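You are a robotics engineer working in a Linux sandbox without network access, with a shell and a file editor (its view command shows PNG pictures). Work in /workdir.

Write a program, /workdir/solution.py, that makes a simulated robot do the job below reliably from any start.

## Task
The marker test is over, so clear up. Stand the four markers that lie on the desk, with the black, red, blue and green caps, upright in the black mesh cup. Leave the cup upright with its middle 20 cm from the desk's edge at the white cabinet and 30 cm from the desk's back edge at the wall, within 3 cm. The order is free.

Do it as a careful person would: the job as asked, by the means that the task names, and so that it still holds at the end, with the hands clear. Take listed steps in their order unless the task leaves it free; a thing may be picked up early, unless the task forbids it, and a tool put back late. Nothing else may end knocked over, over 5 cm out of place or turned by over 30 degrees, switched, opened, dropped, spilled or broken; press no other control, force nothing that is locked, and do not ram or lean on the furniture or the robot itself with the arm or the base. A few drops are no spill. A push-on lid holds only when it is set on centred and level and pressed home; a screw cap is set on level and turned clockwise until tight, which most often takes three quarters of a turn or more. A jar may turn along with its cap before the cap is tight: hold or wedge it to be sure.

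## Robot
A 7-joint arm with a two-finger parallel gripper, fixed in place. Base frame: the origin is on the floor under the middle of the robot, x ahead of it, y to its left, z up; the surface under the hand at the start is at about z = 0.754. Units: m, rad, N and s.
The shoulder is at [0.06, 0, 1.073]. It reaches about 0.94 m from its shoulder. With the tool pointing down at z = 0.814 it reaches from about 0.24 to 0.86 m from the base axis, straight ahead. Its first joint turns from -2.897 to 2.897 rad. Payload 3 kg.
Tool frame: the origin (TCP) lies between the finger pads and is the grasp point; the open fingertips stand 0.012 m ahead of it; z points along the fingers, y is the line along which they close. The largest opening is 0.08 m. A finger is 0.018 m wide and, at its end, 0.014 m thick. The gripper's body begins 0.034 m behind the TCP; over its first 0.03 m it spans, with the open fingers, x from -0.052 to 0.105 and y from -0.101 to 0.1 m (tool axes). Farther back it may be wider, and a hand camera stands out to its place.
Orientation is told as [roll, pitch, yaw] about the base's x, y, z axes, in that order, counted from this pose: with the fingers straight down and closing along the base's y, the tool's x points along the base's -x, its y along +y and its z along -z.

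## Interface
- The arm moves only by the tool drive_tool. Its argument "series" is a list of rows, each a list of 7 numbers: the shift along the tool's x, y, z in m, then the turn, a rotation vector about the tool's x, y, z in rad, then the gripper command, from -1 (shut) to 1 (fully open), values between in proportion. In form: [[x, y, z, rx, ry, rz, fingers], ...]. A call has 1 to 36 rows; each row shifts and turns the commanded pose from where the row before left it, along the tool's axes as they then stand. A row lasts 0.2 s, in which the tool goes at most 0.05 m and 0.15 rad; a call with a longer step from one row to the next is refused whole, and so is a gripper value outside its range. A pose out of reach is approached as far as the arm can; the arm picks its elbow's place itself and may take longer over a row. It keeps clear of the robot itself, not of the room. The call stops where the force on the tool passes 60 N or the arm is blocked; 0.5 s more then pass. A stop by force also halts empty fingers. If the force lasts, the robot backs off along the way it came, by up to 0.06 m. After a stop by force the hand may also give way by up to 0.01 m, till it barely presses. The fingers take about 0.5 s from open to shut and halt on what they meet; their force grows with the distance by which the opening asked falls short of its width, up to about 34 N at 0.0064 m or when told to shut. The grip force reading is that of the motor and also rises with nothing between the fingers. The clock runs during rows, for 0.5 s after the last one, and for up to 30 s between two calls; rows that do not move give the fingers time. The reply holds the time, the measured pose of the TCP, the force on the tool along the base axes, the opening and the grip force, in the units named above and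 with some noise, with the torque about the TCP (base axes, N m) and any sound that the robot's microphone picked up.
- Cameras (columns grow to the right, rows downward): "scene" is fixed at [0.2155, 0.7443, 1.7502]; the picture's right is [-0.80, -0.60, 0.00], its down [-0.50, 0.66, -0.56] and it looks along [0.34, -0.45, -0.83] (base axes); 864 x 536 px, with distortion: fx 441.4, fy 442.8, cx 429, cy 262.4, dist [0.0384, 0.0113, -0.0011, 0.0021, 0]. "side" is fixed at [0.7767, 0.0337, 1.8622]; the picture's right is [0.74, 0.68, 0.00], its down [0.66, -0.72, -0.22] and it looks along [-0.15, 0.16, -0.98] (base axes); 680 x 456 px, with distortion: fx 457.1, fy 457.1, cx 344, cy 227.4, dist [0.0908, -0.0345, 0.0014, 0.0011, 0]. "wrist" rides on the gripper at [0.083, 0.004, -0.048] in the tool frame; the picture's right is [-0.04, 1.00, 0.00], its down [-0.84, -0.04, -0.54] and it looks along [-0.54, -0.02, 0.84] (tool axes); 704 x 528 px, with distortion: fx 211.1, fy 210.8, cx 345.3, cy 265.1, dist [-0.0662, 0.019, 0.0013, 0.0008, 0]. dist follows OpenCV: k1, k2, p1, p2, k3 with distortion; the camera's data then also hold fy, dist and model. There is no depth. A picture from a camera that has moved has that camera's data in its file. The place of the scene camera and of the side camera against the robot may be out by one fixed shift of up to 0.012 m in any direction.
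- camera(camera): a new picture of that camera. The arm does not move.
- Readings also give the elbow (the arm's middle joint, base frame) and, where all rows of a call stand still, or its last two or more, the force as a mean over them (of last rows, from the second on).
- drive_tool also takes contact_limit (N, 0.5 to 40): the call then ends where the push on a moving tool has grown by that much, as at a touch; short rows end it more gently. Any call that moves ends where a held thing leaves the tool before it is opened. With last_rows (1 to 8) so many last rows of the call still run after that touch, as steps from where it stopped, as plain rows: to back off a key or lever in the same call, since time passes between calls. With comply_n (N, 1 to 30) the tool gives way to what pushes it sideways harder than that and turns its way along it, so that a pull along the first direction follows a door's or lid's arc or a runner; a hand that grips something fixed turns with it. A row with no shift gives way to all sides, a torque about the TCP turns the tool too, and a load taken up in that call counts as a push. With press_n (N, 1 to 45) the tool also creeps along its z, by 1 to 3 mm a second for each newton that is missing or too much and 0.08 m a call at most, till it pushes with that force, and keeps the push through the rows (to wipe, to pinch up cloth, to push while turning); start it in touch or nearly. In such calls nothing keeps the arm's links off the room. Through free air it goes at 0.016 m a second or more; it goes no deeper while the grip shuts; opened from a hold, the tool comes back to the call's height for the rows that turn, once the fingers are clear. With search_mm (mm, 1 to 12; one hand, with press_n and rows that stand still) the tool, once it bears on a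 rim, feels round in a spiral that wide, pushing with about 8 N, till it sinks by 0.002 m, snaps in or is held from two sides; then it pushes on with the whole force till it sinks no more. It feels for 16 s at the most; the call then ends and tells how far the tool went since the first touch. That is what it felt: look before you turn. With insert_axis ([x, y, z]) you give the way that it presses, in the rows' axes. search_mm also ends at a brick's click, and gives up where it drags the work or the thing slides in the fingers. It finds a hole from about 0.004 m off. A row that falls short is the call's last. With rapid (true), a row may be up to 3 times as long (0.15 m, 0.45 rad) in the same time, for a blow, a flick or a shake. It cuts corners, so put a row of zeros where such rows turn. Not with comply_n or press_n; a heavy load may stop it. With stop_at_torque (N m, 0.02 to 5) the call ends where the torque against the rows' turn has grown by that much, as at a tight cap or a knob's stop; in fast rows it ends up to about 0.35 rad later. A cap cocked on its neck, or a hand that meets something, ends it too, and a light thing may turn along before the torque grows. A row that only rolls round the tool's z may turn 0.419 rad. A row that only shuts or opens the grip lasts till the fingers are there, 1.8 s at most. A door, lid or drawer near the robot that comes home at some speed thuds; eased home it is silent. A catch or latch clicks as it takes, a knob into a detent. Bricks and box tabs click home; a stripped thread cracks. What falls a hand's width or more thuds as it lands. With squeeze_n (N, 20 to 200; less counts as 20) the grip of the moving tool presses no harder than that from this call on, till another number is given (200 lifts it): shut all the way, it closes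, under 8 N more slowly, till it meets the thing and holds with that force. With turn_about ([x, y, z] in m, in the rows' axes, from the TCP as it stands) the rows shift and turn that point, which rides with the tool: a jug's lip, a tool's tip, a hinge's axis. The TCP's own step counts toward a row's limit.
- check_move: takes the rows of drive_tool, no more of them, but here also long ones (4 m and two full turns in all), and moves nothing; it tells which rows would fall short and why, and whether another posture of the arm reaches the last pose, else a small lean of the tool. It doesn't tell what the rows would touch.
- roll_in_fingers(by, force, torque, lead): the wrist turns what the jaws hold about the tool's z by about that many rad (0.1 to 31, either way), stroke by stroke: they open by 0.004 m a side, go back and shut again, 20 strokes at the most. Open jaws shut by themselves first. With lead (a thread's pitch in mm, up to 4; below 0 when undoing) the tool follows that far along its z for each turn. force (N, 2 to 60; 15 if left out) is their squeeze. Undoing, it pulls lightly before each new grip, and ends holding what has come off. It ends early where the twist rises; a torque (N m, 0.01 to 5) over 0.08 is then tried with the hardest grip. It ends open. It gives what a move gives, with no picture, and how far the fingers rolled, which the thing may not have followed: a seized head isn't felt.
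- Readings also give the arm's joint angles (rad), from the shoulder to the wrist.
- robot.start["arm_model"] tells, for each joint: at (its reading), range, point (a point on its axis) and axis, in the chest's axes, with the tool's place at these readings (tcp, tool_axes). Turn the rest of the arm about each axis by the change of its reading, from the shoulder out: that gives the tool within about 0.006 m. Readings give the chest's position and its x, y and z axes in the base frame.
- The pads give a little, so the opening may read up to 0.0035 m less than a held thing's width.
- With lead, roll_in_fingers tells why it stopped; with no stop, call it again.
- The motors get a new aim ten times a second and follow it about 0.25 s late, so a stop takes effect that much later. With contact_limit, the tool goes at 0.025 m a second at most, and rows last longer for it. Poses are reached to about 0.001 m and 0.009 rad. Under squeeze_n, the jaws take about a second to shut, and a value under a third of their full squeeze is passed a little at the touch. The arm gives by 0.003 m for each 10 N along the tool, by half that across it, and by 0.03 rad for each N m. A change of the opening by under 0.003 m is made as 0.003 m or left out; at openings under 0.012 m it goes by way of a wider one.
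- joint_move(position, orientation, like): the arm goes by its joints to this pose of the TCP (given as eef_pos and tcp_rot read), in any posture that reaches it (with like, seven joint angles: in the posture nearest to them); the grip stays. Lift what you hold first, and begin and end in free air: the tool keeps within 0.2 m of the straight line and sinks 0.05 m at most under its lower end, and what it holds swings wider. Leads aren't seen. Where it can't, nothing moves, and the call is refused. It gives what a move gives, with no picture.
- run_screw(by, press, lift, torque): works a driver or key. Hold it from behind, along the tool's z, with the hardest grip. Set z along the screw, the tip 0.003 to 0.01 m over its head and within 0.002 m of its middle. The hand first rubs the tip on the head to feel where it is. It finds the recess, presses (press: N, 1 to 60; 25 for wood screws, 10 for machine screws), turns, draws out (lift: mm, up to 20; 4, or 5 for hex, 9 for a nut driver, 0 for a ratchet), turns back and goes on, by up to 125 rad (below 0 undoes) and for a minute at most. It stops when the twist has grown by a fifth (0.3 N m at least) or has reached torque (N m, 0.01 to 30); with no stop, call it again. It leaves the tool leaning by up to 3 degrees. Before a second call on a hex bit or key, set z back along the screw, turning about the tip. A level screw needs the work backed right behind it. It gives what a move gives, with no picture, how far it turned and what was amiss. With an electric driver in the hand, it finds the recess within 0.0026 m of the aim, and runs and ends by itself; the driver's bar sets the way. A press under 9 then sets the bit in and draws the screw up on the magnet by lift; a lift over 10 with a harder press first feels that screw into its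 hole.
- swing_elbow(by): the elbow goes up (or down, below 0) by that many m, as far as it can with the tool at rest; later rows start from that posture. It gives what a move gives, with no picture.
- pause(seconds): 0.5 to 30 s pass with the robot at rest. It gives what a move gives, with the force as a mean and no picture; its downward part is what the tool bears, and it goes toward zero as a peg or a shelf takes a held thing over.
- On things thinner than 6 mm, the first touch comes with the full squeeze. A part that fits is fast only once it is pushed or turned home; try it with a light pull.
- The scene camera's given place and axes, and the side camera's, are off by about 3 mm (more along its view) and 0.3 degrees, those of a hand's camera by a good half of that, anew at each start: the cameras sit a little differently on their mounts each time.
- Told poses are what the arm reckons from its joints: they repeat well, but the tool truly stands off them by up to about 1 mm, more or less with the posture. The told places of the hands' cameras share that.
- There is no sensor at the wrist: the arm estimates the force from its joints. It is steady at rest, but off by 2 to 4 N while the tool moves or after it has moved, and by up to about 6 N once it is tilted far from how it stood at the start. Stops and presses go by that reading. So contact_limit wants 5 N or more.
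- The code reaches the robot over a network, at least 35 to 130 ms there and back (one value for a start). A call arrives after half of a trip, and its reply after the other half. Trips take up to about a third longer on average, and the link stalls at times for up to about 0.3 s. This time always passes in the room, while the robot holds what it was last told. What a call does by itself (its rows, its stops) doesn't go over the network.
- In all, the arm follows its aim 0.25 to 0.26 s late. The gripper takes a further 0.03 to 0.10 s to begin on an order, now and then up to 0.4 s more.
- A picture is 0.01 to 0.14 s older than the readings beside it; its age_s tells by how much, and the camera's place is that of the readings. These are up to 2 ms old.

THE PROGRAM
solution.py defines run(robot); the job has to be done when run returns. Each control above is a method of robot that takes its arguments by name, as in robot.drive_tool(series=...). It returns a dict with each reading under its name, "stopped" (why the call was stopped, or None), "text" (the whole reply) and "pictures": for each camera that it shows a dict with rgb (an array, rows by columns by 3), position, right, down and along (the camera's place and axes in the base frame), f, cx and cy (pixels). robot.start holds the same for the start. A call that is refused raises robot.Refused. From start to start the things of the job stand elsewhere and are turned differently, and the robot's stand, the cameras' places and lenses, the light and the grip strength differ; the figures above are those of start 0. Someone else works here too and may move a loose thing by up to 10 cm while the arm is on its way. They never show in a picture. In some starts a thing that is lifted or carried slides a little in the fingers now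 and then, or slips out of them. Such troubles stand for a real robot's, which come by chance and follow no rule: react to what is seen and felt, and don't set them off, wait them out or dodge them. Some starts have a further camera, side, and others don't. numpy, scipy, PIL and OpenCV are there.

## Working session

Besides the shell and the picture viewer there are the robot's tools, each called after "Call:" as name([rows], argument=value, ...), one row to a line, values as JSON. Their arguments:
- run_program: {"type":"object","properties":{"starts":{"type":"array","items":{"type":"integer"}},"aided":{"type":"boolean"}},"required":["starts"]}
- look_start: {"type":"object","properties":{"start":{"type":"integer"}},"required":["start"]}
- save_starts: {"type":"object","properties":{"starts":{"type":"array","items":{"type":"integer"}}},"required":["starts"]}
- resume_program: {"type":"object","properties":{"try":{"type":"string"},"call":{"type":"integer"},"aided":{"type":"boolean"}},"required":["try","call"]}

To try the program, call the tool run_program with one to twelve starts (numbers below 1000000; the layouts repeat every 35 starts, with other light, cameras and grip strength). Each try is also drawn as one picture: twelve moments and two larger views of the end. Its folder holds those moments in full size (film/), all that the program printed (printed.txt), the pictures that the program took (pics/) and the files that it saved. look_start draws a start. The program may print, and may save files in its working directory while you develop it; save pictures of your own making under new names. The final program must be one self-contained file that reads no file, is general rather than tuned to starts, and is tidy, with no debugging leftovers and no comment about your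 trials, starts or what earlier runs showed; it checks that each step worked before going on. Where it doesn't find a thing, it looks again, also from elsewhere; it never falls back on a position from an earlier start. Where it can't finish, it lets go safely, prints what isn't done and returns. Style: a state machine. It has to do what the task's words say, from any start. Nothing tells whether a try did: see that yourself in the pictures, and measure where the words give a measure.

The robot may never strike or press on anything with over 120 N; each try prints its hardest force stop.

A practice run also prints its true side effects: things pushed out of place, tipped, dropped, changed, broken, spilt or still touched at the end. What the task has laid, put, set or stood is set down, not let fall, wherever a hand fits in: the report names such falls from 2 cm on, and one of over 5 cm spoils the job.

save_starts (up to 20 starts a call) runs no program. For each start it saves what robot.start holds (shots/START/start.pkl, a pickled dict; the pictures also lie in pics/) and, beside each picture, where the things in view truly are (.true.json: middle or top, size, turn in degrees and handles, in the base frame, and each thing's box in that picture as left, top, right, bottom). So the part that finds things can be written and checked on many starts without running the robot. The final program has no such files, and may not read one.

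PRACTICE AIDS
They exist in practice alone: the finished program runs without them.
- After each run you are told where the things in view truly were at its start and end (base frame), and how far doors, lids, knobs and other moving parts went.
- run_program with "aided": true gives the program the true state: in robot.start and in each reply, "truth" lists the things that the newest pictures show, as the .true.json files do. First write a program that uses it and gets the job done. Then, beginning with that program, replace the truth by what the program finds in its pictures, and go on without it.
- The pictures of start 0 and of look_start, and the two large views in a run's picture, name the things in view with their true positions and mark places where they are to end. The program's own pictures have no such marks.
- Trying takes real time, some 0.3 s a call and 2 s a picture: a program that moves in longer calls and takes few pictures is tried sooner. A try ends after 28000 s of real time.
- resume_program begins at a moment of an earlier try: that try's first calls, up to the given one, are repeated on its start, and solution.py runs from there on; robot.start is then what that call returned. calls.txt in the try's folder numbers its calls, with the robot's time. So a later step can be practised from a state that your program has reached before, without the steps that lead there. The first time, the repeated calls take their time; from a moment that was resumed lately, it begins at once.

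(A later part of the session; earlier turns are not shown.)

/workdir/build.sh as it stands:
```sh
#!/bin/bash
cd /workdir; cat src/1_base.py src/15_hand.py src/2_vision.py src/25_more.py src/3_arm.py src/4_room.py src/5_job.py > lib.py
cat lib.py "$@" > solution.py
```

```bash
cd /workdir && cat src/25_more.py src/3_arm.py
```

```text
def find_held(view, tool, colour, expected):
    """How a marker sits in the fingers, in the tool's frame, or None.

    The camera looks along it, so its cap's end and its foot show as arcs on opposite sides.
    """
    grip = -expected.foot @ expected.axis

    def marker(changes):
        slide, pivot, deeper, aside = np.split(np.asarray(changes), 4, axis=-1)
        axis = np.cos(pivot) * expected.axis + np.sin(pivot) * np.cross(Y, expected.axis)
        return Rod(expected.at(grip) + deeper * UP + aside * Y - (grip + slide) * axis, axis)

    changes = lattice(np.arange(-0.009, 0.04, 0.003), np.arange(-0.4, 0.4, 0.01), np.arange(-0.003, 0.0041, 0.001),
                      np.arange(-0.003, 0.0031, 0.0015))
    feet, axes = marker(changes)

    def step_across(heights, angles, inner, outer):
        """How a picture changes across the surface, at three groups of three places."""
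        heights, angles = (np.broadcast_to(values, 9)[:, None] for values in (heights, angles))
        centres = feet[:, None] + heights * axes[:, None]
        outwards = np.cos(angles) * np.cross(Y, axes)[:, None] + np.sin(angles) * Y
        inside, outside = (view.project(tool.to_base(centres + radius * outwards)).reshape(-1, 3, 3, 2)
                           for radius in (inner, outer))
        shown = read_pixels(view.visible, outside)
        return lambda image: np.mean(shown * (read_pixels(image, inside) - read_pixels(image, outside)), axis=2)

    arc = np.linspace(-1.5, 1.5, 9)
    at_top = step_across(MARKER_LENGTH, arc + np.pi, 0.006, 0.0078)
    top = (at_top(view.caps[colour]) + np.tanh(any_change(view, at_top) / 0.4)).mean(axis=1) / 2
    foot = np.tanh(any_change(view, step_across(0, arc, 0.0052, 0.0092)) / 0.12) @ [0.25, 0.5, 0.25]
    sides = np.mean([np.tanh(any_change(view, step_across(np.linspace(0.003, 0.025, 9), side, 0.005, 0.011)) / 0.1)
                     for side in (-np.pi / 2, np.pi / 2)], axis=(0, 2))
    scores = top + np.sqrt(foot * sides) - np.abs(changes) @ [6, 0.8, 15, 0]
    likeliest = np.argmax(scores)
    if top[likeliest] < 0.3:
        return None
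    best, confirmed = fit_outline(view, lambda p: [marker(p).carried_by(tool).rings(MARKER_OUTLINE)],
                                  changes[likeliest], (0.002, 0.02, 0.001, 0.002), (0.0012, 0.001), any_change)
    return marker(best) if confirmed > 0.4 else None


def find_inside(views, cup, colour):
    """The marker with this cap as it stands in the cup, freely or against the rim, or None."""
    def floor(spacing):
        steps = np.arange(-0.032, 0.033, spacing)
        spots = lattice(steps, steps, [CUP_FLOOR])
        return cup + spots[flat_length(spots) < 0.033]

    free, props = floor(0.002), cup + 0.032 * circle(72) + CUP_HEIGHT * UP
    leaning = floor(0.004)
    feet = np.vstack([free, np.repeat(leaning, len(props), axis=0)])
    axes = np.vstack([np.tile(UP, (len(free), 1)), unit(props - leaning[:, None]).reshape(-1, 3)])

    def strip(view, image, heights, aside):
        across = aside * unit(np.cross(axes, feet - view.eye))[:, None]
        line = feet[:, None] + heights[:, None] * axes[:, None]
        return (view.read(image, line + across) + view.read(image, line - across)).mean(axis=1) / 2

    def ridge(view, image, heights):
        image = cv2.GaussianBlur(image * view.visible, (0, 0), 1.2)
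        return strip(view, image, heights, 0.004) - 0.4 * strip(view, image, heights, 0.011)

    cap = np.mean([ridge(view, view.caps[colour], np.linspace(0.112, 0.146, 6)) for view in views], axis=0)
    barrel = np.mean([ridge(view, view.white, np.linspace(0.02, 0.1, 9)) for view in views], axis=0)
    best = np.argmax(cap + barrel + 0.08 * (axes[:, 2] == 1))
    needed = 0.5 if colour == "black" else 0.15  # the cup's rim is black, too
    return Rod(feet[best], axes[best]) if cap[best] > needed else None


# ---------------------------------------------------------------------------------------------
# Moving
# ---------------------------------------------------------------------------------------------

TOUCH_FORCE = 6
CREEP = 0.0015


class Trouble(Exception):
    """A step did not work out."""


class Chain:
    """The arm's kinematics."""

    def __init__(self, start):
        model = {name: np.asarray(values, float) for name, values in start["arm_model"].items()}
        chest = Pose(np.asarray(start["chest position"], float), np.asarray(start["chest axes"], float).T)
        self.rest = model["at"]
        self.lowest = model["range"][:, 0] + [0.1, 0.1, 0.1, 0.45, 0.4, 0.08, 0.15]
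        self.highest = model["range"][:, 1] - [0.1, 0.1, 0.1, 0.05, 0.4, 0.08, 0.15]
        self.points = chest.to_base(model["point"])
        self.axes = unit(model["axis"] @ chest.axes.T)
        self.tool = Pose(chest.to_base(model["tcp"]),
                         Rotation.from_matrix(chest.axes @ model["tool_axes"].T).as_matrix())

    def bearing(self, point):
        return heading_of(point - self.points[0])

    def forward(self, angles):
        """The tool's pose, and a point on each joint's axis and that axis, at these joint angles."""
        link, points, axes = Pose(np.zeros(3), np.eye(3)), [], []
        for point, axis, angle in zip(self.points, self.axes, angles - self.rest):
            points.append(link.to_base(point))
            axes.append(link.axes @ axis)
            rotation = turn(axis, angle)
            link = Pose(link.to_base(point - rotation @ point), link.axes @ rotation)
        return Pose(link.to_base(self.tool.place), link.axes @ self.tool.axes), np.array(points), np.array(axes)

    def solve(self, pose, seed):
        """Joint angles near the seed that come closest to a pose, and whether they reach it."""
        damping = np.diag([1, 1, 8, 1, 1, 1, 1]) * 1e-4
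        angles = np.clip(seed, self.lowest, self.highest)
        for _ in range(60):
            tool, points, axes = self.forward(angles)
            miss = np.r_[pose.place - tool.place, 0.3 * rotation_vector(pose.axes @ tool.axes.T)]
            if np.linalg.norm(miss) < 3e-4:
                return angles, True
            slopes = np.hstack([np.cross(axes, tool.place - points), 0.3 * axes])
            step = np.linalg.solve(slopes @ slopes.T + damping, slopes @ miss)
            slopes[((angles <= self.lowest) & (step < 0)) | ((angles >= self.highest) & (step > 0))] = 0
            step = np.linalg.solve(slopes @ slopes.T + damping, slopes @ miss)
            if np.abs(step).max() < 2e-4:
                break
            angles = np.clip(angles + step * min(1, 0.3 / np.abs(step).max()), self.lowest, self.highest)
        return angles, False

    def posture(self, pose, near):
        """Comfortable joint angles for a pose, or None where it is out of reach."""
        seeds = [near] + [np.array([self.bearing(pose.place), 0.5, 0, 1.8, roll, pitch, spin])
                          for (roll, pitch), spin in product(((0, 0.8), (0, -0.3), (-1.4, 1), (1.4, 1)), (0, -2.2))]
        found = [angles for angles, reached in (self.solve(pose, seed) for seed in seeds) if reached]
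        return min(found, default=None, key=lambda angles:
                   1.5 * angles[2] ** 2 + 0.5 * angles[4] ** 2 + 0.4 * np.linalg.norm(angles - near))


class Arm:
    """The robot's controls, with the pose last commanded (aim) and the latest readings."""

    def __init__(self, robot):
        self.robot = robot
        self.chain = Chain(robot.start)
        self.note(robot.start)
        self.aim = self.pose
        self.opening = WIDE_OPEN

    def note(self, reply):
        self.pose = Pose(np.asarray(reply["eef_pos"], float),
                         Rotation.from_euler("xyz", reply["tcp_rot"]).as_matrix() @ DOWNWARD)
        self.angles = np.asarray(reply["joint angles"], float)
        self.width = float(reply["width"])
        self.stopped = reply.get("stopped")

    def look(self, camera="wrist"):
        solids = finger_solids(self.width) + [PALM]
        return View(self.robot.camera(camera=camera)["pictures"][camera], map(self.pose.to_base, solids))

    def drive(self, rows, **options):
        fingers = 2 * self.opening / WIDE_OPEN - 1
        self.note(self.robot.drive_tool(series=[[*map(float, row), float(fingers)] for row in rows], **options))

    def set_fingers(self, opening, **options):
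        if opening != self.opening:
            self.opening = min(opening, WIDE_OPEN)
            self.drive(np.zeros((1, 6)), **options)

    def glide(self, pose, step=0.02, **options):
        """Go in a straight line, by this step in each row. Tells whether the tool arrived unhindered."""
        start, way = self.aim, pose.place - self.aim.place
        twist = rotation_vector(start.axes.T @ pose.axes)
        count = int(np.clip(np.ceil(max(np.linalg.norm(way) / step, np.linalg.norm(twist) / 0.08)), 1, 36))
        self.drive([np.r_[way @ start.axes @ Rotation.from_rotvec(twist * row / count).as_matrix(), twist] / count
                    for row in range(count)], **options)
        arrived = not self.stopped and np.linalg.norm(self.pose.place - pose.place) < 0.004
        self.aim = pose if arrived else self.pose
        return arrived

    def feel_towards(self, pose, step=0.004):
        """Glide, but stop at a touch."""
        return self.glide(pose, step, contact_limit=TOUCH_FORCE)

    def rise(self, by, step=0.02):
        return self.glide(self.aim.shifted(by * UP), step)

    def travel(self, pose, clearance):
        """Go to a pose by the joints, on a way where clearance(joint angles) stays large enough."""
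        end = self.chain.posture(pose, self.angles)
        if end is None or clearance(end) < 0.003:
            raise Trouble("the hand cannot get to a place that it needs")
        needed = min(0.025, clearance(self.angles) - 0.004, clearance(end) - 0.004)
        for stops in self.ways_to(pose, end):
            legs = zip([self.angles] + stops, stops)
            if all(clearance(angles) >= needed for leg in legs for angles in np.linspace(*leg, 16)):
                for angles in stops:
                    self.move_joints(pose if angles is end else self.chain.forward(angles)[0], angles)
                return
        raise Trouble("there is no clear way for the arm")

    def ways_to(self, pose, end):
        """Lists of postures that lead to the end, from the most direct one to those over a high arch."""
        def between(share, lift):
            seed = self.angles + share * (end - self.angles)
            place = self.pose.place + share * (pose.place - self.pose.place) + lift * UP
            return self.chain.solve(Pose(place, self.chain.forward(seed)[0].axes), seed)[0]

        shares = np.linspace(0, 1, 2 + int(np.abs(end - self.angles).max() / 0.9))
        for lift in (0, 0.04, 0.08):
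            yield [between(share, lift) for share in shares[1:-1]] + [end]
        for lift in (0.04, 0.08, 0.14, 0.22):
            yield [between(share, lift) for share in shares] + [end]

    def move_joints(self, pose, angles):
        orientation = Rotation.from_matrix(pose.axes @ DOWNWARD.T).as_euler("xyz")
        self.note(self.robot.joint_move(position=pose.place.tolist(), orientation=orientation.tolist(),
                                        like=angles.tolist()))
        self.aim = self.pose if self.stopped else pose
        if self.stopped:
            raise Trouble(f"the arm stopped on its way: {self.stopped}")
```

```bash
cd /workdir && cat src/4_room.py src/dev.py
```

```text
# ---------------------------------------------------------------------------------------------
# Planning
# ---------------------------------------------------------------------------------------------

CABINET_GAP, CABINET_HEIGHT = 0.08, 0.12
CUP_OPENING, MARKER_OPENING, SKEWED_OPENING, RELEASE_OPENING = 0.03, 0.038, 0.052, 0.023
BARREL_GRIP, GRIP_TILT = 0.098, 0.26
CUP_APPROACH, MARKER_APPROACH, OVER_CUP = 0.05, 0.045, 0.175

# For standing a marker in the cup, the hand comes from the side: at this angle from the line
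# between shoulder and cup. SLOTS are the markers' spots, along and across that heading.
SIDEWAYS = -1.15
SLOTS = ((0.013, 0.021, 0), (0.013, -0.021, 0), (-0.017, 0.02, 0), (-0.017, -0.02, 0))


class Room:
    """What is known of the desk and the things on it, and the grasps that fit among them."""

    def __init__(self, chain):
        self.chain = chain
        self.desk = None
        self.cup = None
        self.lying = {}
        self.inside = {}

    @property
    def goal(self):
        return self.desk.to_base(CUP_GOAL)

    def furniture_gap(self, points):
        if self.desk is None:
            return points[:, 2] - ROUGH_DESK_HEIGHT - CABINET_HEIGHT
        x, y, z = self.desk.to_local(points).T
        return np.min([z, -x, np.maximum(y + CABINET_GAP, z - CABINET_HEIGHT)], axis=0)

    def balls(self, with_cup=True):
        """The cup's wall and the markers in it as balls: their centres and radii."""
        balls = [np.empty((0, 4))]
        for marker in self.inside.values():
            centres = marker.at(np.linspace(0.005, MARKER_LENGTH - 0.005, 24))
            balls.append(np.c_[centres, np.full(len(centres), MARKER_RADIUS)])
        if with_cup and self.cup is not None:
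            centres = Rod(self.cup, UP).rings(np.linspace((0.01, 0.04), (CUP_HEIGHT - 0.002, CUP_WALL), 4))
            balls.append(np.c_[centres, np.full(len(centres), CUP_RADIUS - CUP_WALL)])
        balls = np.concatenate(balls)
        return balls[:, :3], balls[:, 3]

    def hand_clearance(self, tool, opening, with_cup=True):
        centres, radii = self.balls(with_cup)
        return min(self.furniture_gap(tool.to_base(np.concatenate(hand_solids(opening)))).min(),
                   (hand_gap(tool.to_local(centres), opening) - radii).min(initial=1))

    def clearance(self, angles, opening, held):
        """The least distance of the arm, the hand and a held marker from everything known."""
        tool, joints, _ = self.chain.forward(angles)
        links = np.array([joints[3], (joints[3] + joints[5]) / 2, joints[5], joints[6]])
        gaps = [self.hand_clearance(tool, opening), (self.furniture_gap(links) - [0.1, 0.11, 0.12, 0.06]).min()]
        if held is not None:
            marker, (centres, radii) = held.carried_by(tool), self.balls()
            gaps.append(self.furniture_gap(marker.at(np.array([0, MARKER_LENGTH]))).min() - MARKER_RADIUS)
            gaps.append((marker.gap(centres) - radii).min(initial=1))
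        return min(gaps)

    def in_reach(self, first, *further):
        """Whether the arm gets to a pose, and from there to the further ones in the same posture."""
        angles = self.chain.posture(first, self.chain.rest)
        return angles is not None and all(self.chain.solve(pose, angles)[1] for pose in further)

    def cup_grasp(self):
        """A pose with one finger on each side of the cup's wall, as upright as reach and room allow."""
        grasps = []
        for swerve, tilt, side in product(np.arange(-1.5, 1.6, 0.25), (0, 0.2, 0.4, 0.55, 0.7), (1, -1)):
            axes = hand_axes(self.chain.bearing(self.cup) + swerve, tilt)
            depth = min(0.013, 0.034 * np.cos(tilt) - 0.02 * np.sin(tilt) - 0.006)
            pose = Pose(self.cup + side * CUP_WALL * axes[:, 1] + (CUP_HEIGHT - depth) * UP, axes)
            room = min(0.025, self.hand_clearance(pose, CUP_OPENING, with_cup=False))
            grasps.append((tilt + 0.8 * abs(swerve) - 0.02 * side - 80 * room, pose))
        for _, pose in sorted(grasps, key=lambda grasp: grasp[0]):
            if self.in_reach(pose.backed(CUP_APPROACH), pose, pose.shifted(self.goal - self.cup)):
                return pose
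        raise Trouble("the cup is out of reach")

    def marker_grasp(self, marker, grip=BARREL_GRIP, swerve=0.0, tilt=GRIP_TILT):
        """The pose that takes a lying marker this far from its foot, or None where it doesn't fit."""
        axes = hand_axes(heading_of(-marker.axis) + swerve, tilt)
        height = (-np.concatenate(finger_solids(0)) @ axes[2]).max() + 0.001
        pose = Pose(marker.at(grip), axes).backed((height - MARKER_RADIUS) / np.cos(tilt))
        fits = (self.hand_clearance(pose.shifted(0.008 * UP), MARKER_OPENING) > 0.008
                and self.in_reach(pose.shifted(MARKER_APPROACH * UP), pose))
        return pose if fits else None

    def any_marker_grasp(self, marker):
        """Some grasp that will do for laying an awkwardly placed marker elsewhere."""
        choices = product((0.09, 0.02), (0, 0.25, -0.25, 0.45, -0.45, 0.65, -0.65), (0, np.pi), (0, -0.3, -0.6, -0.8))
        for grip, swerve, flip, tilt in sorted(choices, key=lambda choice: 2 * abs(choice[1]) - choice[3]):
            pose = self.marker_grasp(marker, grip, swerve + flip, tilt)
            if pose is not None:
                return pose
        raise Trouble("a marker lies where the hand cannot take it")

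    def resting_pose(self, grasp, held):
        """Where to lay a held marker so that the usual grasp fits."""
        marker = held.carried_by(grasp)
        spots = self.desk.to_base(lattice(np.arange(-0.6, -0.42, 0.04), np.arange(0.3, 0.65, 0.04), [0]))
        for spot, swerve in product(spots[np.argsort(flat_length(spots - grasp.place))], (0, 0.6, -0.6)):
            laid = lying_marker(self.desk, *spot[:2], self.chain.bearing(spot) + np.pi + swerve)
            line = laid.at(np.linspace(0, MARKER_LENGTH, 15))
            if (flat_length(line - self.goal).min() < 0.1 or flat_length(spot) > 0.75
                    or any(other.gap(line).min() < 0.045 for other in self.lying.values())):
                continue
            axes = turn(UP, heading_of(laid.axis) - heading_of(marker.axis)) @ grasp.axes
            pose = Pose(np.r_[(laid.foot - axes @ held.foot)[:2], grasp.place[2]], axes)
            if (self.marker_grasp(laid) is not None and self.in_reach(pose.shifted(MARKER_APPROACH * UP), pose)
                    and self.hand_clearance(pose.shifted(0.008 * UP), MARKER_OPENING) > 0.008):
                return pose
        raise Trouble("there is no free place to lay the marker down")

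    def facing_cup(self, swerve, back, left, height):
        """A pose of the sideways hand from which its camera looks at the cup."""
        for heading in self.chain.bearing(self.cup) + swerve + np.arange(SIDEWAYS, -SIDEWAYS, 0.2):
            pose = Pose(self.cup + turn(UP, heading) @ [-back, left, height],
                        hand_axes(heading + np.pi, GRIP_TILT - np.pi / 2))
            if self.hand_clearance(pose, WIDE_OPEN) > 0.015 and self.in_reach(pose):
                return pose
        raise Trouble("the hand cannot face the cup")

    def standing_pose(self, held, spot, heading, height):
        """The pose that holds a marker upright this high over a spot in the cup, or as low as the rim allows."""
        axes = turn_onto(held.axis, UP)
        axes = turn(UP, heading - heading_of(axes[:, 2])) @ axes
        pose = Pose(spot + height * UP - axes @ held.foot, axes)
        lowest = pose.to_base(np.concatenate(finger_solids(0) + [PALM]))[:, 2].min()
        return pose.shifted(max(0, self.cup[2] + CUP_HEIGHT + 0.003 - lowest) * UP)

    def place_in_cup(self, held, blocked):
        """A spot of the cup's floor with a free way down for the held marker, and the hand's heading for it."""
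        steps = np.arange(-0.027, 0.028, 0.003)
        usual = self.chain.bearing(self.cup) + SIDEWAYS
        offsets = np.vstack([SLOTS, lattice(steps, steps, [0])])
        offsets = offsets[flat_length(offsets) < 0.0285]
        spots = self.cup + offsets @ turn(UP, usual).T
        centres, _ = self.balls(with_cup=False)
        shaft = flat_length(spots[:, None] - centres).min(axis=1, initial=1) - 2 * MARKER_RADIUS - 0.005
        liking = -0.05 * flat_length(offsets - SLOTS[len(self.inside)])
        for spot in blocked:
            liking -= 0.01 * (flat_length(spots - spot) < 0.01)
        centres, radii = self.balls()
        high = centres[:, 2] > self.cup[2] + 0.08
        choices = []
        for swerve in (0, 0.25, -0.25, 0.5, -0.5, 1.9, 2.15, 2.4):
            tool = self.standing_pose(held, self.cup, usual + swerve, 0)
            if not self.in_reach(tool.shifted(OVER_CUP * UP), tool):
                continue
            around = centres[high] - (spots - self.cup)[:, None]
            hand = np.min([(hand_gap(tool.to_local(around - lift * UP), RELEASE_OPENING) - radii[high]).min(axis=1)
                           for lift in (0.002, 0.017, 0.032)], axis=0)
            scores = np.minimum(np.minimum(shaft, hand), 0.004) + liking - 0.0015 * abs(swerve)
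            choices.append((scores.max(), spots[np.argmax(scores)], usual + swerve))
        if not choices:
            raise Trouble("the cup cannot be reached from the side")
        return max(choices, key=lambda choice: choice[0])[1:]


import json as _json, time as _time, traceback as _tb
_LOG=open('log.txt','w'); _META=[]; _S={'state':None,'job':None,'T':{}}
np.set_printoptions(precision=4,suppress=True,linewidth=220)
def _log(*a): print(*a,file=_LOG,flush=True)
def _rod(r): return None if r is None else [r.foot.tolist(),r.axis.tolist()]
class _Robot:
    def __init__(s,r): s.r=r; s.start=r.start; s.Refused=r.Refused; s.n=0
    def __getattr__(s,name):
        def call(**k):
            try: r=getattr(s.r,name)(**k)
            except s.Refused as e:
                _log('   REFUSED',name,e,k if name!='drive_tool' else ''); raise
            s.n+=1; j=_S['job']
            if name=='camera':
                a=j.arm
                _META.append(dict(tag=f"{_S['state']}:{j.colour}",n=s.n,cam=k['camera'],truth=r.get('truth',[]),pos=a.pose.place.tolist(),rot=Rotation.from_matrix(a.pose.axes@DOWNWARD.T).as_euler('xyz').tolist(),width=a.width,held=_rod(j.held),cup=None if j.room.cup is None else j.room.cup.tolist(),inside={c:_rod(m) for c,m in j.room.inside.items()},desk=None if j.room.desk is None else [j.room.desk.place.tolist(),j.room.desk.axes.tolist()]))
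                _json.dump(_META,open('meta.json','w'))
                ch=[]
                for t in r.get('truth',[]):
                    if 'centre' in t and t['name']!='marker cap':
                        v=(t['centre'],t.get('tilt'))
                        if _S['T'].get(t['name'])!=v: ch.append((t['name'][:5],*v))
                        _S['T'][t['name']]=v
                _log(f'  {s.n} PIC',k['camera'],ch)
            else:
                _log(f'  {s.n}',name[:5],r['time_s'],r['eef_pos'],'F',r['force'],'w',r['width'],r['grasp_force'],'q',np.round(r['joint angles'],2).tolist(),{a:b for a,b in k.items() if a in('contact_limit','squeeze_n')} or '',(r['stopped'] or '')[:110])
            return r
        return call
def _wrap(name):
    f=getattr(Job,name)
    def g(self):
        _S['state']=name; _log('STATE',name,self.colour,'cup',self.room.cup,'cpu',round(_time.process_time(),1))
        try: return f(self)
        except Trouble as e: _log('TROUBLE',e); raise
    g.__name__=name; setattr(Job,name,g)
_names=list(Job.__dict__)
for _n in _names[_names.index('survey'):_names.index('give_up')+1]: _wrap(_n)
def _wrapf(name):
    f=globals()[name]
    def g(*a,**k):
        r=f(*a,**k); _log('    ',name,[x for x in a if isinstance(x,str)],*((r.place,heading_of(r.axes[:,0])) if isinstance(r,Pose) else r if isinstance(r,tuple) else [r]),np.round(LAST,2) if name=='find_inside' and 'LAST' in globals() else ''); return r
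    globals()[name]=g
for _n in [n for n in list(globals()) if n.startswith('find_')]: _wrapf(_n)
def run(robot):
    _S['job']=j=Job(_Robot(robot))
    if '_hook' in globals(): _hook(j)
    try: j.run()
    except Exception: _log(_tb.format_exc()); raise
    _log('END goal',j.room.goal,'cup',j.room.cup)
```

```bash
cd /workdir && cat src/5_job.py
```

```text
# ---------------------------------------------------------------------------------------------
# The job
# ---------------------------------------------------------------------------------------------

# Places of the tool, in the desk's frame, from which its camera overlooks the desk.
LOOKOUTS = ((-0.39, 0.28, 0.33), (-0.55, 0.42, 0.33), (-0.55, 0.16, 0.33), (-0.36, 0.55, 0.33), (-0.28, 0.1, 0.33))
# Places of the tool for looking into the cup: turn about the cup, and way back, to the left and up from it.
CUP_VIEWPOINTS = ((0, 0.05, 0, 0.21), (-0.35, 0.14, 0, 0.17), (0.4, 0.14, 0, 0.17))
BESIDE_CUP = (0, 0.16, 0.075, 0.18)  # from here, a held marker shows against the bare desk
CUP_SQUEEZE, MARKER_SQUEEZE = 35, 22
CUP_LIFT = 0.034
NEAR_FLOOR = 0.018  # the height of a marker's foot from which on it is lowered slowly
MOST_VISITS, MOST_TROUBLES = 10, 12


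class Job:
    """The state machine. Each state does one step, checks it and returns the next state."""

    def __init__(self, robot):
        self.robot = robot
        self.arm = Arm(robot)
        self.room = Room(self.arm.chain)
        self.fixed_cameras = [name for name in robot.start["pictures"] if name != "wrist"]
        self.survey_views = []
        self.desk_measured = False
        self.cup_in_hand = False
        self.colour = None
        self.grasp = None
        self.held = None
        self.seen = None
        self.attempts = 0
        self.doubted = None
        self.spot = None
        self.blocked = []

    def run(self):
        state, visits, troubles = self.survey, Counter(), 0
        while state is not None:
            visits[state, self.colour] += 1
            if visits[state, self.colour] > MOST_VISITS or troubles > MOST_TROUBLES:
                state = self.give_up
            try:
                state = state()
            except (Trouble, self.robot.Refused) as trouble:
                print(f"{state.__name__}: {trouble}")
                troubles += 1
                state = None if state == self.give_up else self.recover

    # States

    def survey(self):
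        """Find the desk's edges at the wall and at the cabinet."""
        views = [self.arm.look(camera) for camera in self.fixed_cameras]
        self.room.desk = find_desk(views, ROUGH_DESK_HEIGHT, rough=True)
        for heading in (0, 0.8, -0.8, -1.6, 1.6):
            if self.room.desk is None:
                self.travel(Pose(0.45 * level(heading) + (ROUGH_DESK_HEIGHT + 0.4) * UP, hand_axes(heading, 0)))
                views.append(self.arm.look())
                self.room.desk = find_desk(views, ROUGH_DESK_HEIGHT, rough=True)
        if self.room.desk is not None:
            self.survey_views = []
            for lookout in LOOKOUTS:
                self.survey_views.append(self.overlook(lookout))
                desk = find_desk(self.survey_views, ROUGH_DESK_HEIGHT)
                if desk is not None:
                    self.room.desk = desk
                    return self.measure_desk
        raise Trouble("the desk's edges were not found")

    def measure_desk(self):
        """Feel the desk's height on bare wood, and work its edges out again for that height."""
        arm, room, view = self.arm, self.room, self.survey_views[-1]
        room.cup = find_cup(view, room.desk)
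        spots = room.desk.to_base(lattice(np.arange(-0.55, -0.25, 0.02), np.arange(0.08, 0.45, 0.02), [0]))
        patch = lattice(np.linspace(-0.03, 0.03, 13), np.linspace(-0.03, 0.03, 13), [0])
        spots = spots[view.read(view.wood * view.visible, spots[:, None] + patch).mean(axis=1) > 0.95]
        poses = (Pose(spot + (FINGERTIP + 0.035) * UP, hand_axes(arm.chain.bearing(spot), 0))
                 for spot in spots[np.argsort(flat_length(spots - room.desk.to_base((-0.4, 0.28, 0))))])
        above = next((pose for pose in poses if room.hand_clearance(pose, WIDE_OPEN) > 0.03), None)
        if above is None:
            raise Trouble("there is no bare spot to feel the desk on")
        self.travel(above)
        arm.set_fingers(0.015)
        touches = []
        while len(touches) < 2 or abs(touches[-1] - touches[-2]) > 0.001:
            if len(touches) > 6 or arm.pose.place[2] < above.place[2] - 0.08:
                raise Trouble("the desk's top was not felt")
            if not arm.feel_towards(arm.aim.shifted(-0.05 * UP), CREEP):
                touches.append(arm.pose.place[2] - FINGERTIP)
                arm.rise(0.005)
        arm.rise(0.05)
        room.desk = find_desk(self.survey_views, touches[-1]) or room.desk.shifted(
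            (touches[-1] - room.desk.place[2]) * UP)
        self.desk_measured = True
        return self.take_stock

    def take_stock(self):
        """Look for the cup and for every marker that is not in it."""
        room = self.room
        cup, room.lying = None, {}
        for view in self.views_of_desk():
            if cup is None:
                cup = find_cup(view, room.desk)
            for colour in self.unseen_colours():
                marker = find_marker(view, room.desk, colour)
                if marker is not None:
                    room.lying[colour] = marker
            if cup is not None and not self.unseen_colours():
                break
        if cup is None:
            raise Trouble("no upright cup was found")
        self.note_cup(cup)
        return self.choose if len(room.lying) == len(COLOURS) else self.inspect_cup

    def choose(self):
        """Decide what to do next: clear the cup's place, move the cup there, or fill it."""
        room = self.room
        if self.cup_is_placed():
            colours = list(room.lying)
        else:
            colours = [colour for colour, marker in room.lying.items() if marker.gap(room.goal) < CUP_RADIUS + 0.01]
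            if not colours:
                return self.take_cup
        if not colours:
            return self.take_stock if self.unseen_colours() else self.final_check
        self.colour = min(colours, key=lambda colour: (room.marker_grasp(room.lying[colour]) is None,
                                                       room.lying[colour].gap(room.goal)))
        return self.take_marker

    def take_cup(self):
        """Close in on the cup, looking at it on the way, and grip its wall."""
        arm, room = self.arm, self.room
        arm.set_fingers(WIDE_OPEN)
        self.travel(room.cup_grasp().backed(0.12))
        cup = find_cup(arm.look(), room.desk, room.cup)
        if cup is None:
            return self.take_stock
        if self.note_cup(cup) > 0.04:
            return self.take_cup
        self.grasp = room.cup_grasp()
        self.travel(self.grasp.backed(CUP_APPROACH))
        closer = find_cup(arm.look(), room.desk, cup)
        if (closer is None or flat_length(closer - cup) > 0.007) and self.first_doubt(cup):
            return self.take_cup
        arm.set_fingers(CUP_OPENING)
        if not self.approach(self.grasp):
            raise Trouble("the fingers met something on their way to the cup")
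        arm.set_fingers(0, squeeze_n=CUP_SQUEEZE)
        self.cup_in_hand = self.holds_cup()
        if not self.cup_in_hand:
            raise Trouble("the fingers missed the cup's wall")
        return self.carry_cup

    def carry_cup(self):
        """Carry the cup low over the desk, set it down and see where it stands."""
        arm, room = self.arm, self.room
        if arm.rise(CUP_LIFT, 0.01):
            arm.glide(self.grasp.shifted(room.goal - room.cup + CUP_LIFT * UP), 0.012)
        self.note_cup(room.cup + (arm.pose.place - self.grasp.place) * [1, 1, 0])
        self.set_cup_down()
        arm.set_fingers(WIDE_OPEN)
        cup = find_cup(arm.look(), room.desk, room.cup)
        if cup is None:
            return self.take_stock
        self.note_cup(cup)
        return self.inspect_cup if room.inside else self.choose

    def take_marker(self):
        """Close in on the chosen marker, looking at it on the way, grip it and lift it."""
        arm, room = self.arm, self.room
        arm.set_fingers(MARKER_OPENING)
        former = room.lying[self.colour]
        self.travel((room.marker_grasp(former) or room.any_marker_grasp(former)).shifted(0.13 * UP))
        marker = find_marker(arm.look(), room.desk, self.colour)
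        if marker is None:
            return self.take_stock
        room.lying[self.colour] = marker
        if marker.distance_to(former) > 0.04:
            return self.take_marker
        usual = room.marker_grasp(marker)
        self.grasp = usual or room.any_marker_grasp(marker)
        self.travel(self.grasp.shifted(MARKER_APPROACH * UP))
        closer = find_marker(arm.look(), room.desk, self.colour)
        if (closer is None or closer.distance_to(marker) > 0.011) and self.first_doubt(marker.foot):
            room.lying[self.colour] = closer or marker
            return self.take_marker
        arm.set_fingers(MARKER_OPENING if usual else SKEWED_OPENING)
        if not self.approach(self.grasp):
            raise Trouble(f"the fingers met something on their way to the {self.colour} marker")
        arm.set_fingers(0, squeeze_n=MARKER_SQUEEZE)
        if not self.holds_marker():
            raise Trouble(f"the fingers missed the {self.colour} marker")
        self.held = between_fingers(room.lying.pop(self.colour).seen_from(self.grasp))
        self.attempts, self.blocked = 0, []
        arm.rise(MARKER_APPROACH, 0.01)
        self.check_hold()
        return self.bring_marker if usual and self.cup_is_placed() else self.lay_marker_down

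    def bring_marker(self):
        """Turn the marker upright beside the cup, see how it sits in the fingers and that the cup is still there."""
        room = self.room
        self.attempts += 1
        self.travel(room.facing_cup(*BESIDE_CUP))
        view, self.seen = self.look_at_held(self.held)
        self.held = after_slip(self.held, self.seen)
        cup = find_cup(view, room.desk, room.cup)
        if cup is None or flat_length(cup - room.cup) > 0.015:
            raise Trouble("the cup is not where it was")
        if not room.inside or flat_length(cup - room.cup) > 0.006:
            self.note_cup(cup)
        return self.lower_marker

    def lower_marker(self):
        """Hold the marker over a free spot in the cup and lower it, unless it slips or meets something."""
        arm, room = self.arm, self.room
        self.spot, heading = room.place_in_cup(self.held, self.blocked)
        above = room.standing_pose(self.held, self.spot, heading, OVER_CUP)
        self.travel(above)
        if not self.hangs_over_cup():
            return self.bring_marker
        self.approach(room.standing_pose(self.held, self.spot, heading, NEAR_FLOOR))
        self.check_hold()
        if self.foot_height() > NEAR_FLOOR + 0.005:
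            self.blocked.append(self.spot)
        elif self.hangs_over_cup():
            return self.release_marker
        arm.glide(above, 0.01)
        return self.bring_marker

    def release_marker(self):
        """Bring the marker as far down as the cup's rim allows, and ease the fingers open."""
        arm, room = self.arm, self.room
        self.approach(room.standing_pose(self.held, self.spot, heading_of(arm.aim.axes[:, 2]), 0), CREEP)
        arm.set_fingers(arm.width + 0.0035)
        arm.set_fingers(RELEASE_OPENING)
        self.held = None
        room.inside[self.colour] = Rod(self.spot + CUP_FLOOR * UP, UP)
        arm.rise(0.09, 0.006)
        return self.inspect_cup

    def lay_marker_down(self):
        """Lay the held marker on a free and handy part of the desk."""
        arm, room = self.arm, self.room
        pose = room.resting_pose(self.grasp, self.held)
        self.travel(pose.shifted(MARKER_APPROACH * UP))
        self.check_hold()
        self.approach(pose)
        room.lying[self.colour] = self.held.carried_by(pose)
        arm.set_fingers(MARKER_OPENING)
        self.held = None
        arm.rise(MARKER_APPROACH, 0.01)
        return self.take_stock

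    def inspect_cup(self):
        """See where the cup is, which markers are in it, and how they stand."""
        arm, room = self.arm, self.room
        arm.set_fingers(WIDE_OPEN)
        views = []
        for viewpoint in CUP_VIEWPOINTS:
            self.travel(room.facing_cup(*viewpoint))
            views.append(arm.look())
        cups = [cup for cup in (find_cup(view, room.desk, room.cup) for view in views) if cup is not None]
        if not cups or np.ptp(cups, axis=0).max() > 0.012:
            return self.take_stock
        room.cup = np.mean(cups, axis=0)
        found = {colour: find_inside(views, room.cup, colour) for colour in COLOURS if colour not in room.lying}
        room.inside = {colour: marker for colour, marker in found.items() if marker is not None}
        return self.choose

    def final_check(self):
        """Take the hand away and make sure that the cup is still in its place."""
        cup = find_cup(self.overlook(LOOKOUTS[0]), self.room.desk, self.room.cup)
        if cup is None or self.note_cup(cup) > 0.012:
            return self.take_stock
        print("Done: the four markers stand in the cup, and the cup is in its place.")
        return None

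    def recover(self):
        """Get the hand free after a step that failed."""
        if self.held is not None and self.holds_marker():
            return self.lay_marker_down
        self.free_hand()
        return self.take_stock if self.desk_measured else self.survey

    def give_up(self):
        """Say what is not done, and let go safely."""
        undone = [f"the {colour} marker is not in the cup" for colour in COLOURS if colour not in self.room.inside]
        if not (self.desk_measured and self.cup_is_placed()):
            undone.append("the cup is not in its place")
        print("Not done: " + ("; ".join(undone) or "the result could not be confirmed") + ".")
        if self.held is not None and self.holds_marker():
            for _ in range(4):
                if not self.arm.feel_towards(self.arm.aim.shifted(-0.1 * UP), 0.003):
                    break
        self.free_hand()

    # Helpers

    def travel(self, pose):
        opening = self.arm.opening if self.held is None else RELEASE_OPENING
        self.arm.travel(pose, lambda angles: self.room.clearance(angles, opening, self.held))

    def approach(self, pose, step=0.004):
        """Feel towards a pose, until the tool is there or is stopped twice at one place. Tells which."""
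        arm, left = self.arm, np.inf
        while not arm.feel_towards(pose, step):
            before, left = left, np.linalg.norm(arm.pose.place - pose.place)
            if left < 0.0025:
                break
            if left > before - 0.002:
                return False
            arm.glide(arm.aim.shifted(0.004 * unit(arm.aim.place - pose.place)))
        return True

    def overlook(self, lookout):
        desk = self.room.desk
        place = desk.to_base(lookout)
        place[:2] *= min(1, 0.72 / flat_length(place))
        self.travel(Pose(place, hand_axes(heading_of(desk.axes[:, 0]), -0.2)))
        self.arm.set_fingers(WIDE_OPEN)
        return self.arm.look()

    def views_of_desk(self):
        for lookout in LOOKOUTS:
            yield self.overlook(lookout)
        for camera in self.fixed_cameras:
            yield self.arm.look(camera)

    def unseen_colours(self):
        return [colour for colour in COLOURS if colour not in self.room.lying and colour not in self.room.inside]

    def note_cup(self, cup):
        """Record the cup's place; its markers go with it. Returns how far it is from the former one."""
        room = self.room
        shift = np.zeros(3) if room.cup is None else cup - room.cup
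        room.cup, room.inside = cup, {colour: marker.shifted(shift) for colour, marker in room.inside.items()}
        return flat_length(shift)

    def cup_is_placed(self):
        room = self.room
        return room.cup is not None and flat_length(room.cup - room.goal) < (0.022 if room.inside else 0.012)

    def first_doubt(self, place):
        """A close look didn't confirm a place. Tells whether that is new, and so worth another look from afar."""
        former, self.doubted = self.doubted, place
        return former is None or flat_length(place - former) > 0.005

    def look_at_held(self, expected):
        """The hand camera's view with the held marker left out, and how that marker is seen in the fingers."""
        self.check_hold()
        view = self.arm.look()
        seen = find_held(view, self.arm.pose, self.colour, expected) or expected
        view.hide([seen.carried_by(self.arm.pose).rings(MARKER_OUTLINE)])
        return view, seen

    def hangs_over_cup(self):
        """Whether the cup is below the marker, and the marker's cap shows where it did when it was measured."""
        view, seen = self.look_at_held(self.seen)
        tips = [marker.at(MARKER_LENGTH) - MARKER_RADIUS * np.cross(Y, marker.axis) for marker in (self.seen, seen)]
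        before, now = unit(self.arm.pose.to_base(tips) - view.eye)
        return np.linalg.norm(now - before) < 0.045 * self.attempts and shows_cup_floor(view, self.room.cup)

    def foot_height(self):
        return self.held.carried_by(self.arm.pose).foot[2] - self.room.cup[2] - CUP_FLOOR

    def holds_cup(self):
        return 0.0006 < self.arm.width < 0.009

    def holds_marker(self):
        return 0.011 < self.arm.width < 0.021

    def check_hold(self):
        if not self.holds_marker():
            raise Trouble(f"the {self.colour} marker slipped out of the fingers")

    def set_cup_down(self):
        arm = self.arm
        rest = arm.aim.shifted((self.grasp.place[2] - arm.aim.place[2] - 0.003) * UP)
        for _ in range(2):
            if self.holds_cup():
                arm.feel_towards(rest, CREEP)
                arm.rise(0.001)
        arm.set_fingers(CUP_OPENING)
        self.cup_in_hand = False
        arm.glide(arm.aim.backed(0.11))

    def free_hand(self):
        arm = self.arm
        if self.cup_in_hand:
            self.set_cup_down()
            return
        self.held = None
        arm.set_fingers(max(arm.opening, RELEASE_OPENING, round(arm.width + 0.004, 3)))
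        if arm.pose.place[2] < ROUGH_DESK_HEIGHT + 0.2:
            arm.rise(0.07, 0.01)


def run(robot):
    Job(robot).run()
```

```bash
cd /workdir && ./build.sh src/dev.py && python -c "import solution" && ls && cat ev.py
```

```text
build.sh
ed.py
ev.py
f1.py
f2.py
f3.py
f4.py
f5.py
f6.py
g1.py
g2.py
g3.py
geo.py
h1.py
h2.py
h3.py
h4.py
h5.py
h6.py
h7.py
k1.py
k2.py
kin.py
lib.py
log.txt
mont.py
old_aided.py
pics
runs
shots
solution.py
src
start0
t1.py
t2.py
t3.py
t4.py
t5.py
t6.py
tr.py
v
import sys,glob,re,json,numpy as np,geo
from h1 import *
np.set_printoptions(precision=3,suppress=True)
for d in sorted(sum([glob.glob('runs/'+a+'*') for a in sys.argv[1:]],[])):
    L=open(d+'/log.txt').read().split('\n'); S=[l.split()[1] if l.startswith('STATE') else 'TROUBLE' for l in L if l.startswith(('STATE','TROUBLE'))]
    s=' '.join(S).replace('choose take_marker bring_marker lower_marker release_marker inspect_cup','M').replace('survey measure_desk take_stock','S').replace('choose take_cup carry_cup','C').replace('choose final_check','F')
    ev=[]; P={}; M=geo.loadrun(d); H={}
    for m in M:
        st,c=m['tag'].split(':')
        for n,t in m['T'].items():
            if 'centre' not in t or not('capped' in n or 'cup' in n): continue
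            p=np.array(t['centre'])
            if m['held'] and n.startswith(c): H.setdefault(c,[]).append(mpose(m).to_local(p))
            elif n in P and np.linalg.norm(p-P[n])>0.008 and not(st=='carry_cup' and 'cup' in n) and not(st=='inspect_cup' and n.startswith(c)): ev.append(f"{n[:4]} moved {np.linalg.norm(p-P[n]):.3f} @{st}:{c}")
            P[n]=p
    for c,v in H.items():
        if np.ptp(v,axis=0).max()>0.002 or not -0.036<v[0][0]<-0.022: ev.append(f'{c} slid {(np.array(v)[[0,-1]][:,::2]*1000).round().tolist()}')
    T={}
    for m in M: T.update(m['T'])
    if 'wooden desk' in T:
        k=T['wooden desk']; g=np.array(k['top'])+turn(UP,np.radians(k['yaw']+90))@[-.01,-.22,0]
        ev.insert(0,'err %.0f tilts %s'%(1000*flat_length(P['mesh pen cup']-g),[T[c+'-capped marker']['tilt'] for c in COLOURS]))
    print(d[5:],s,'|',*ev)
```

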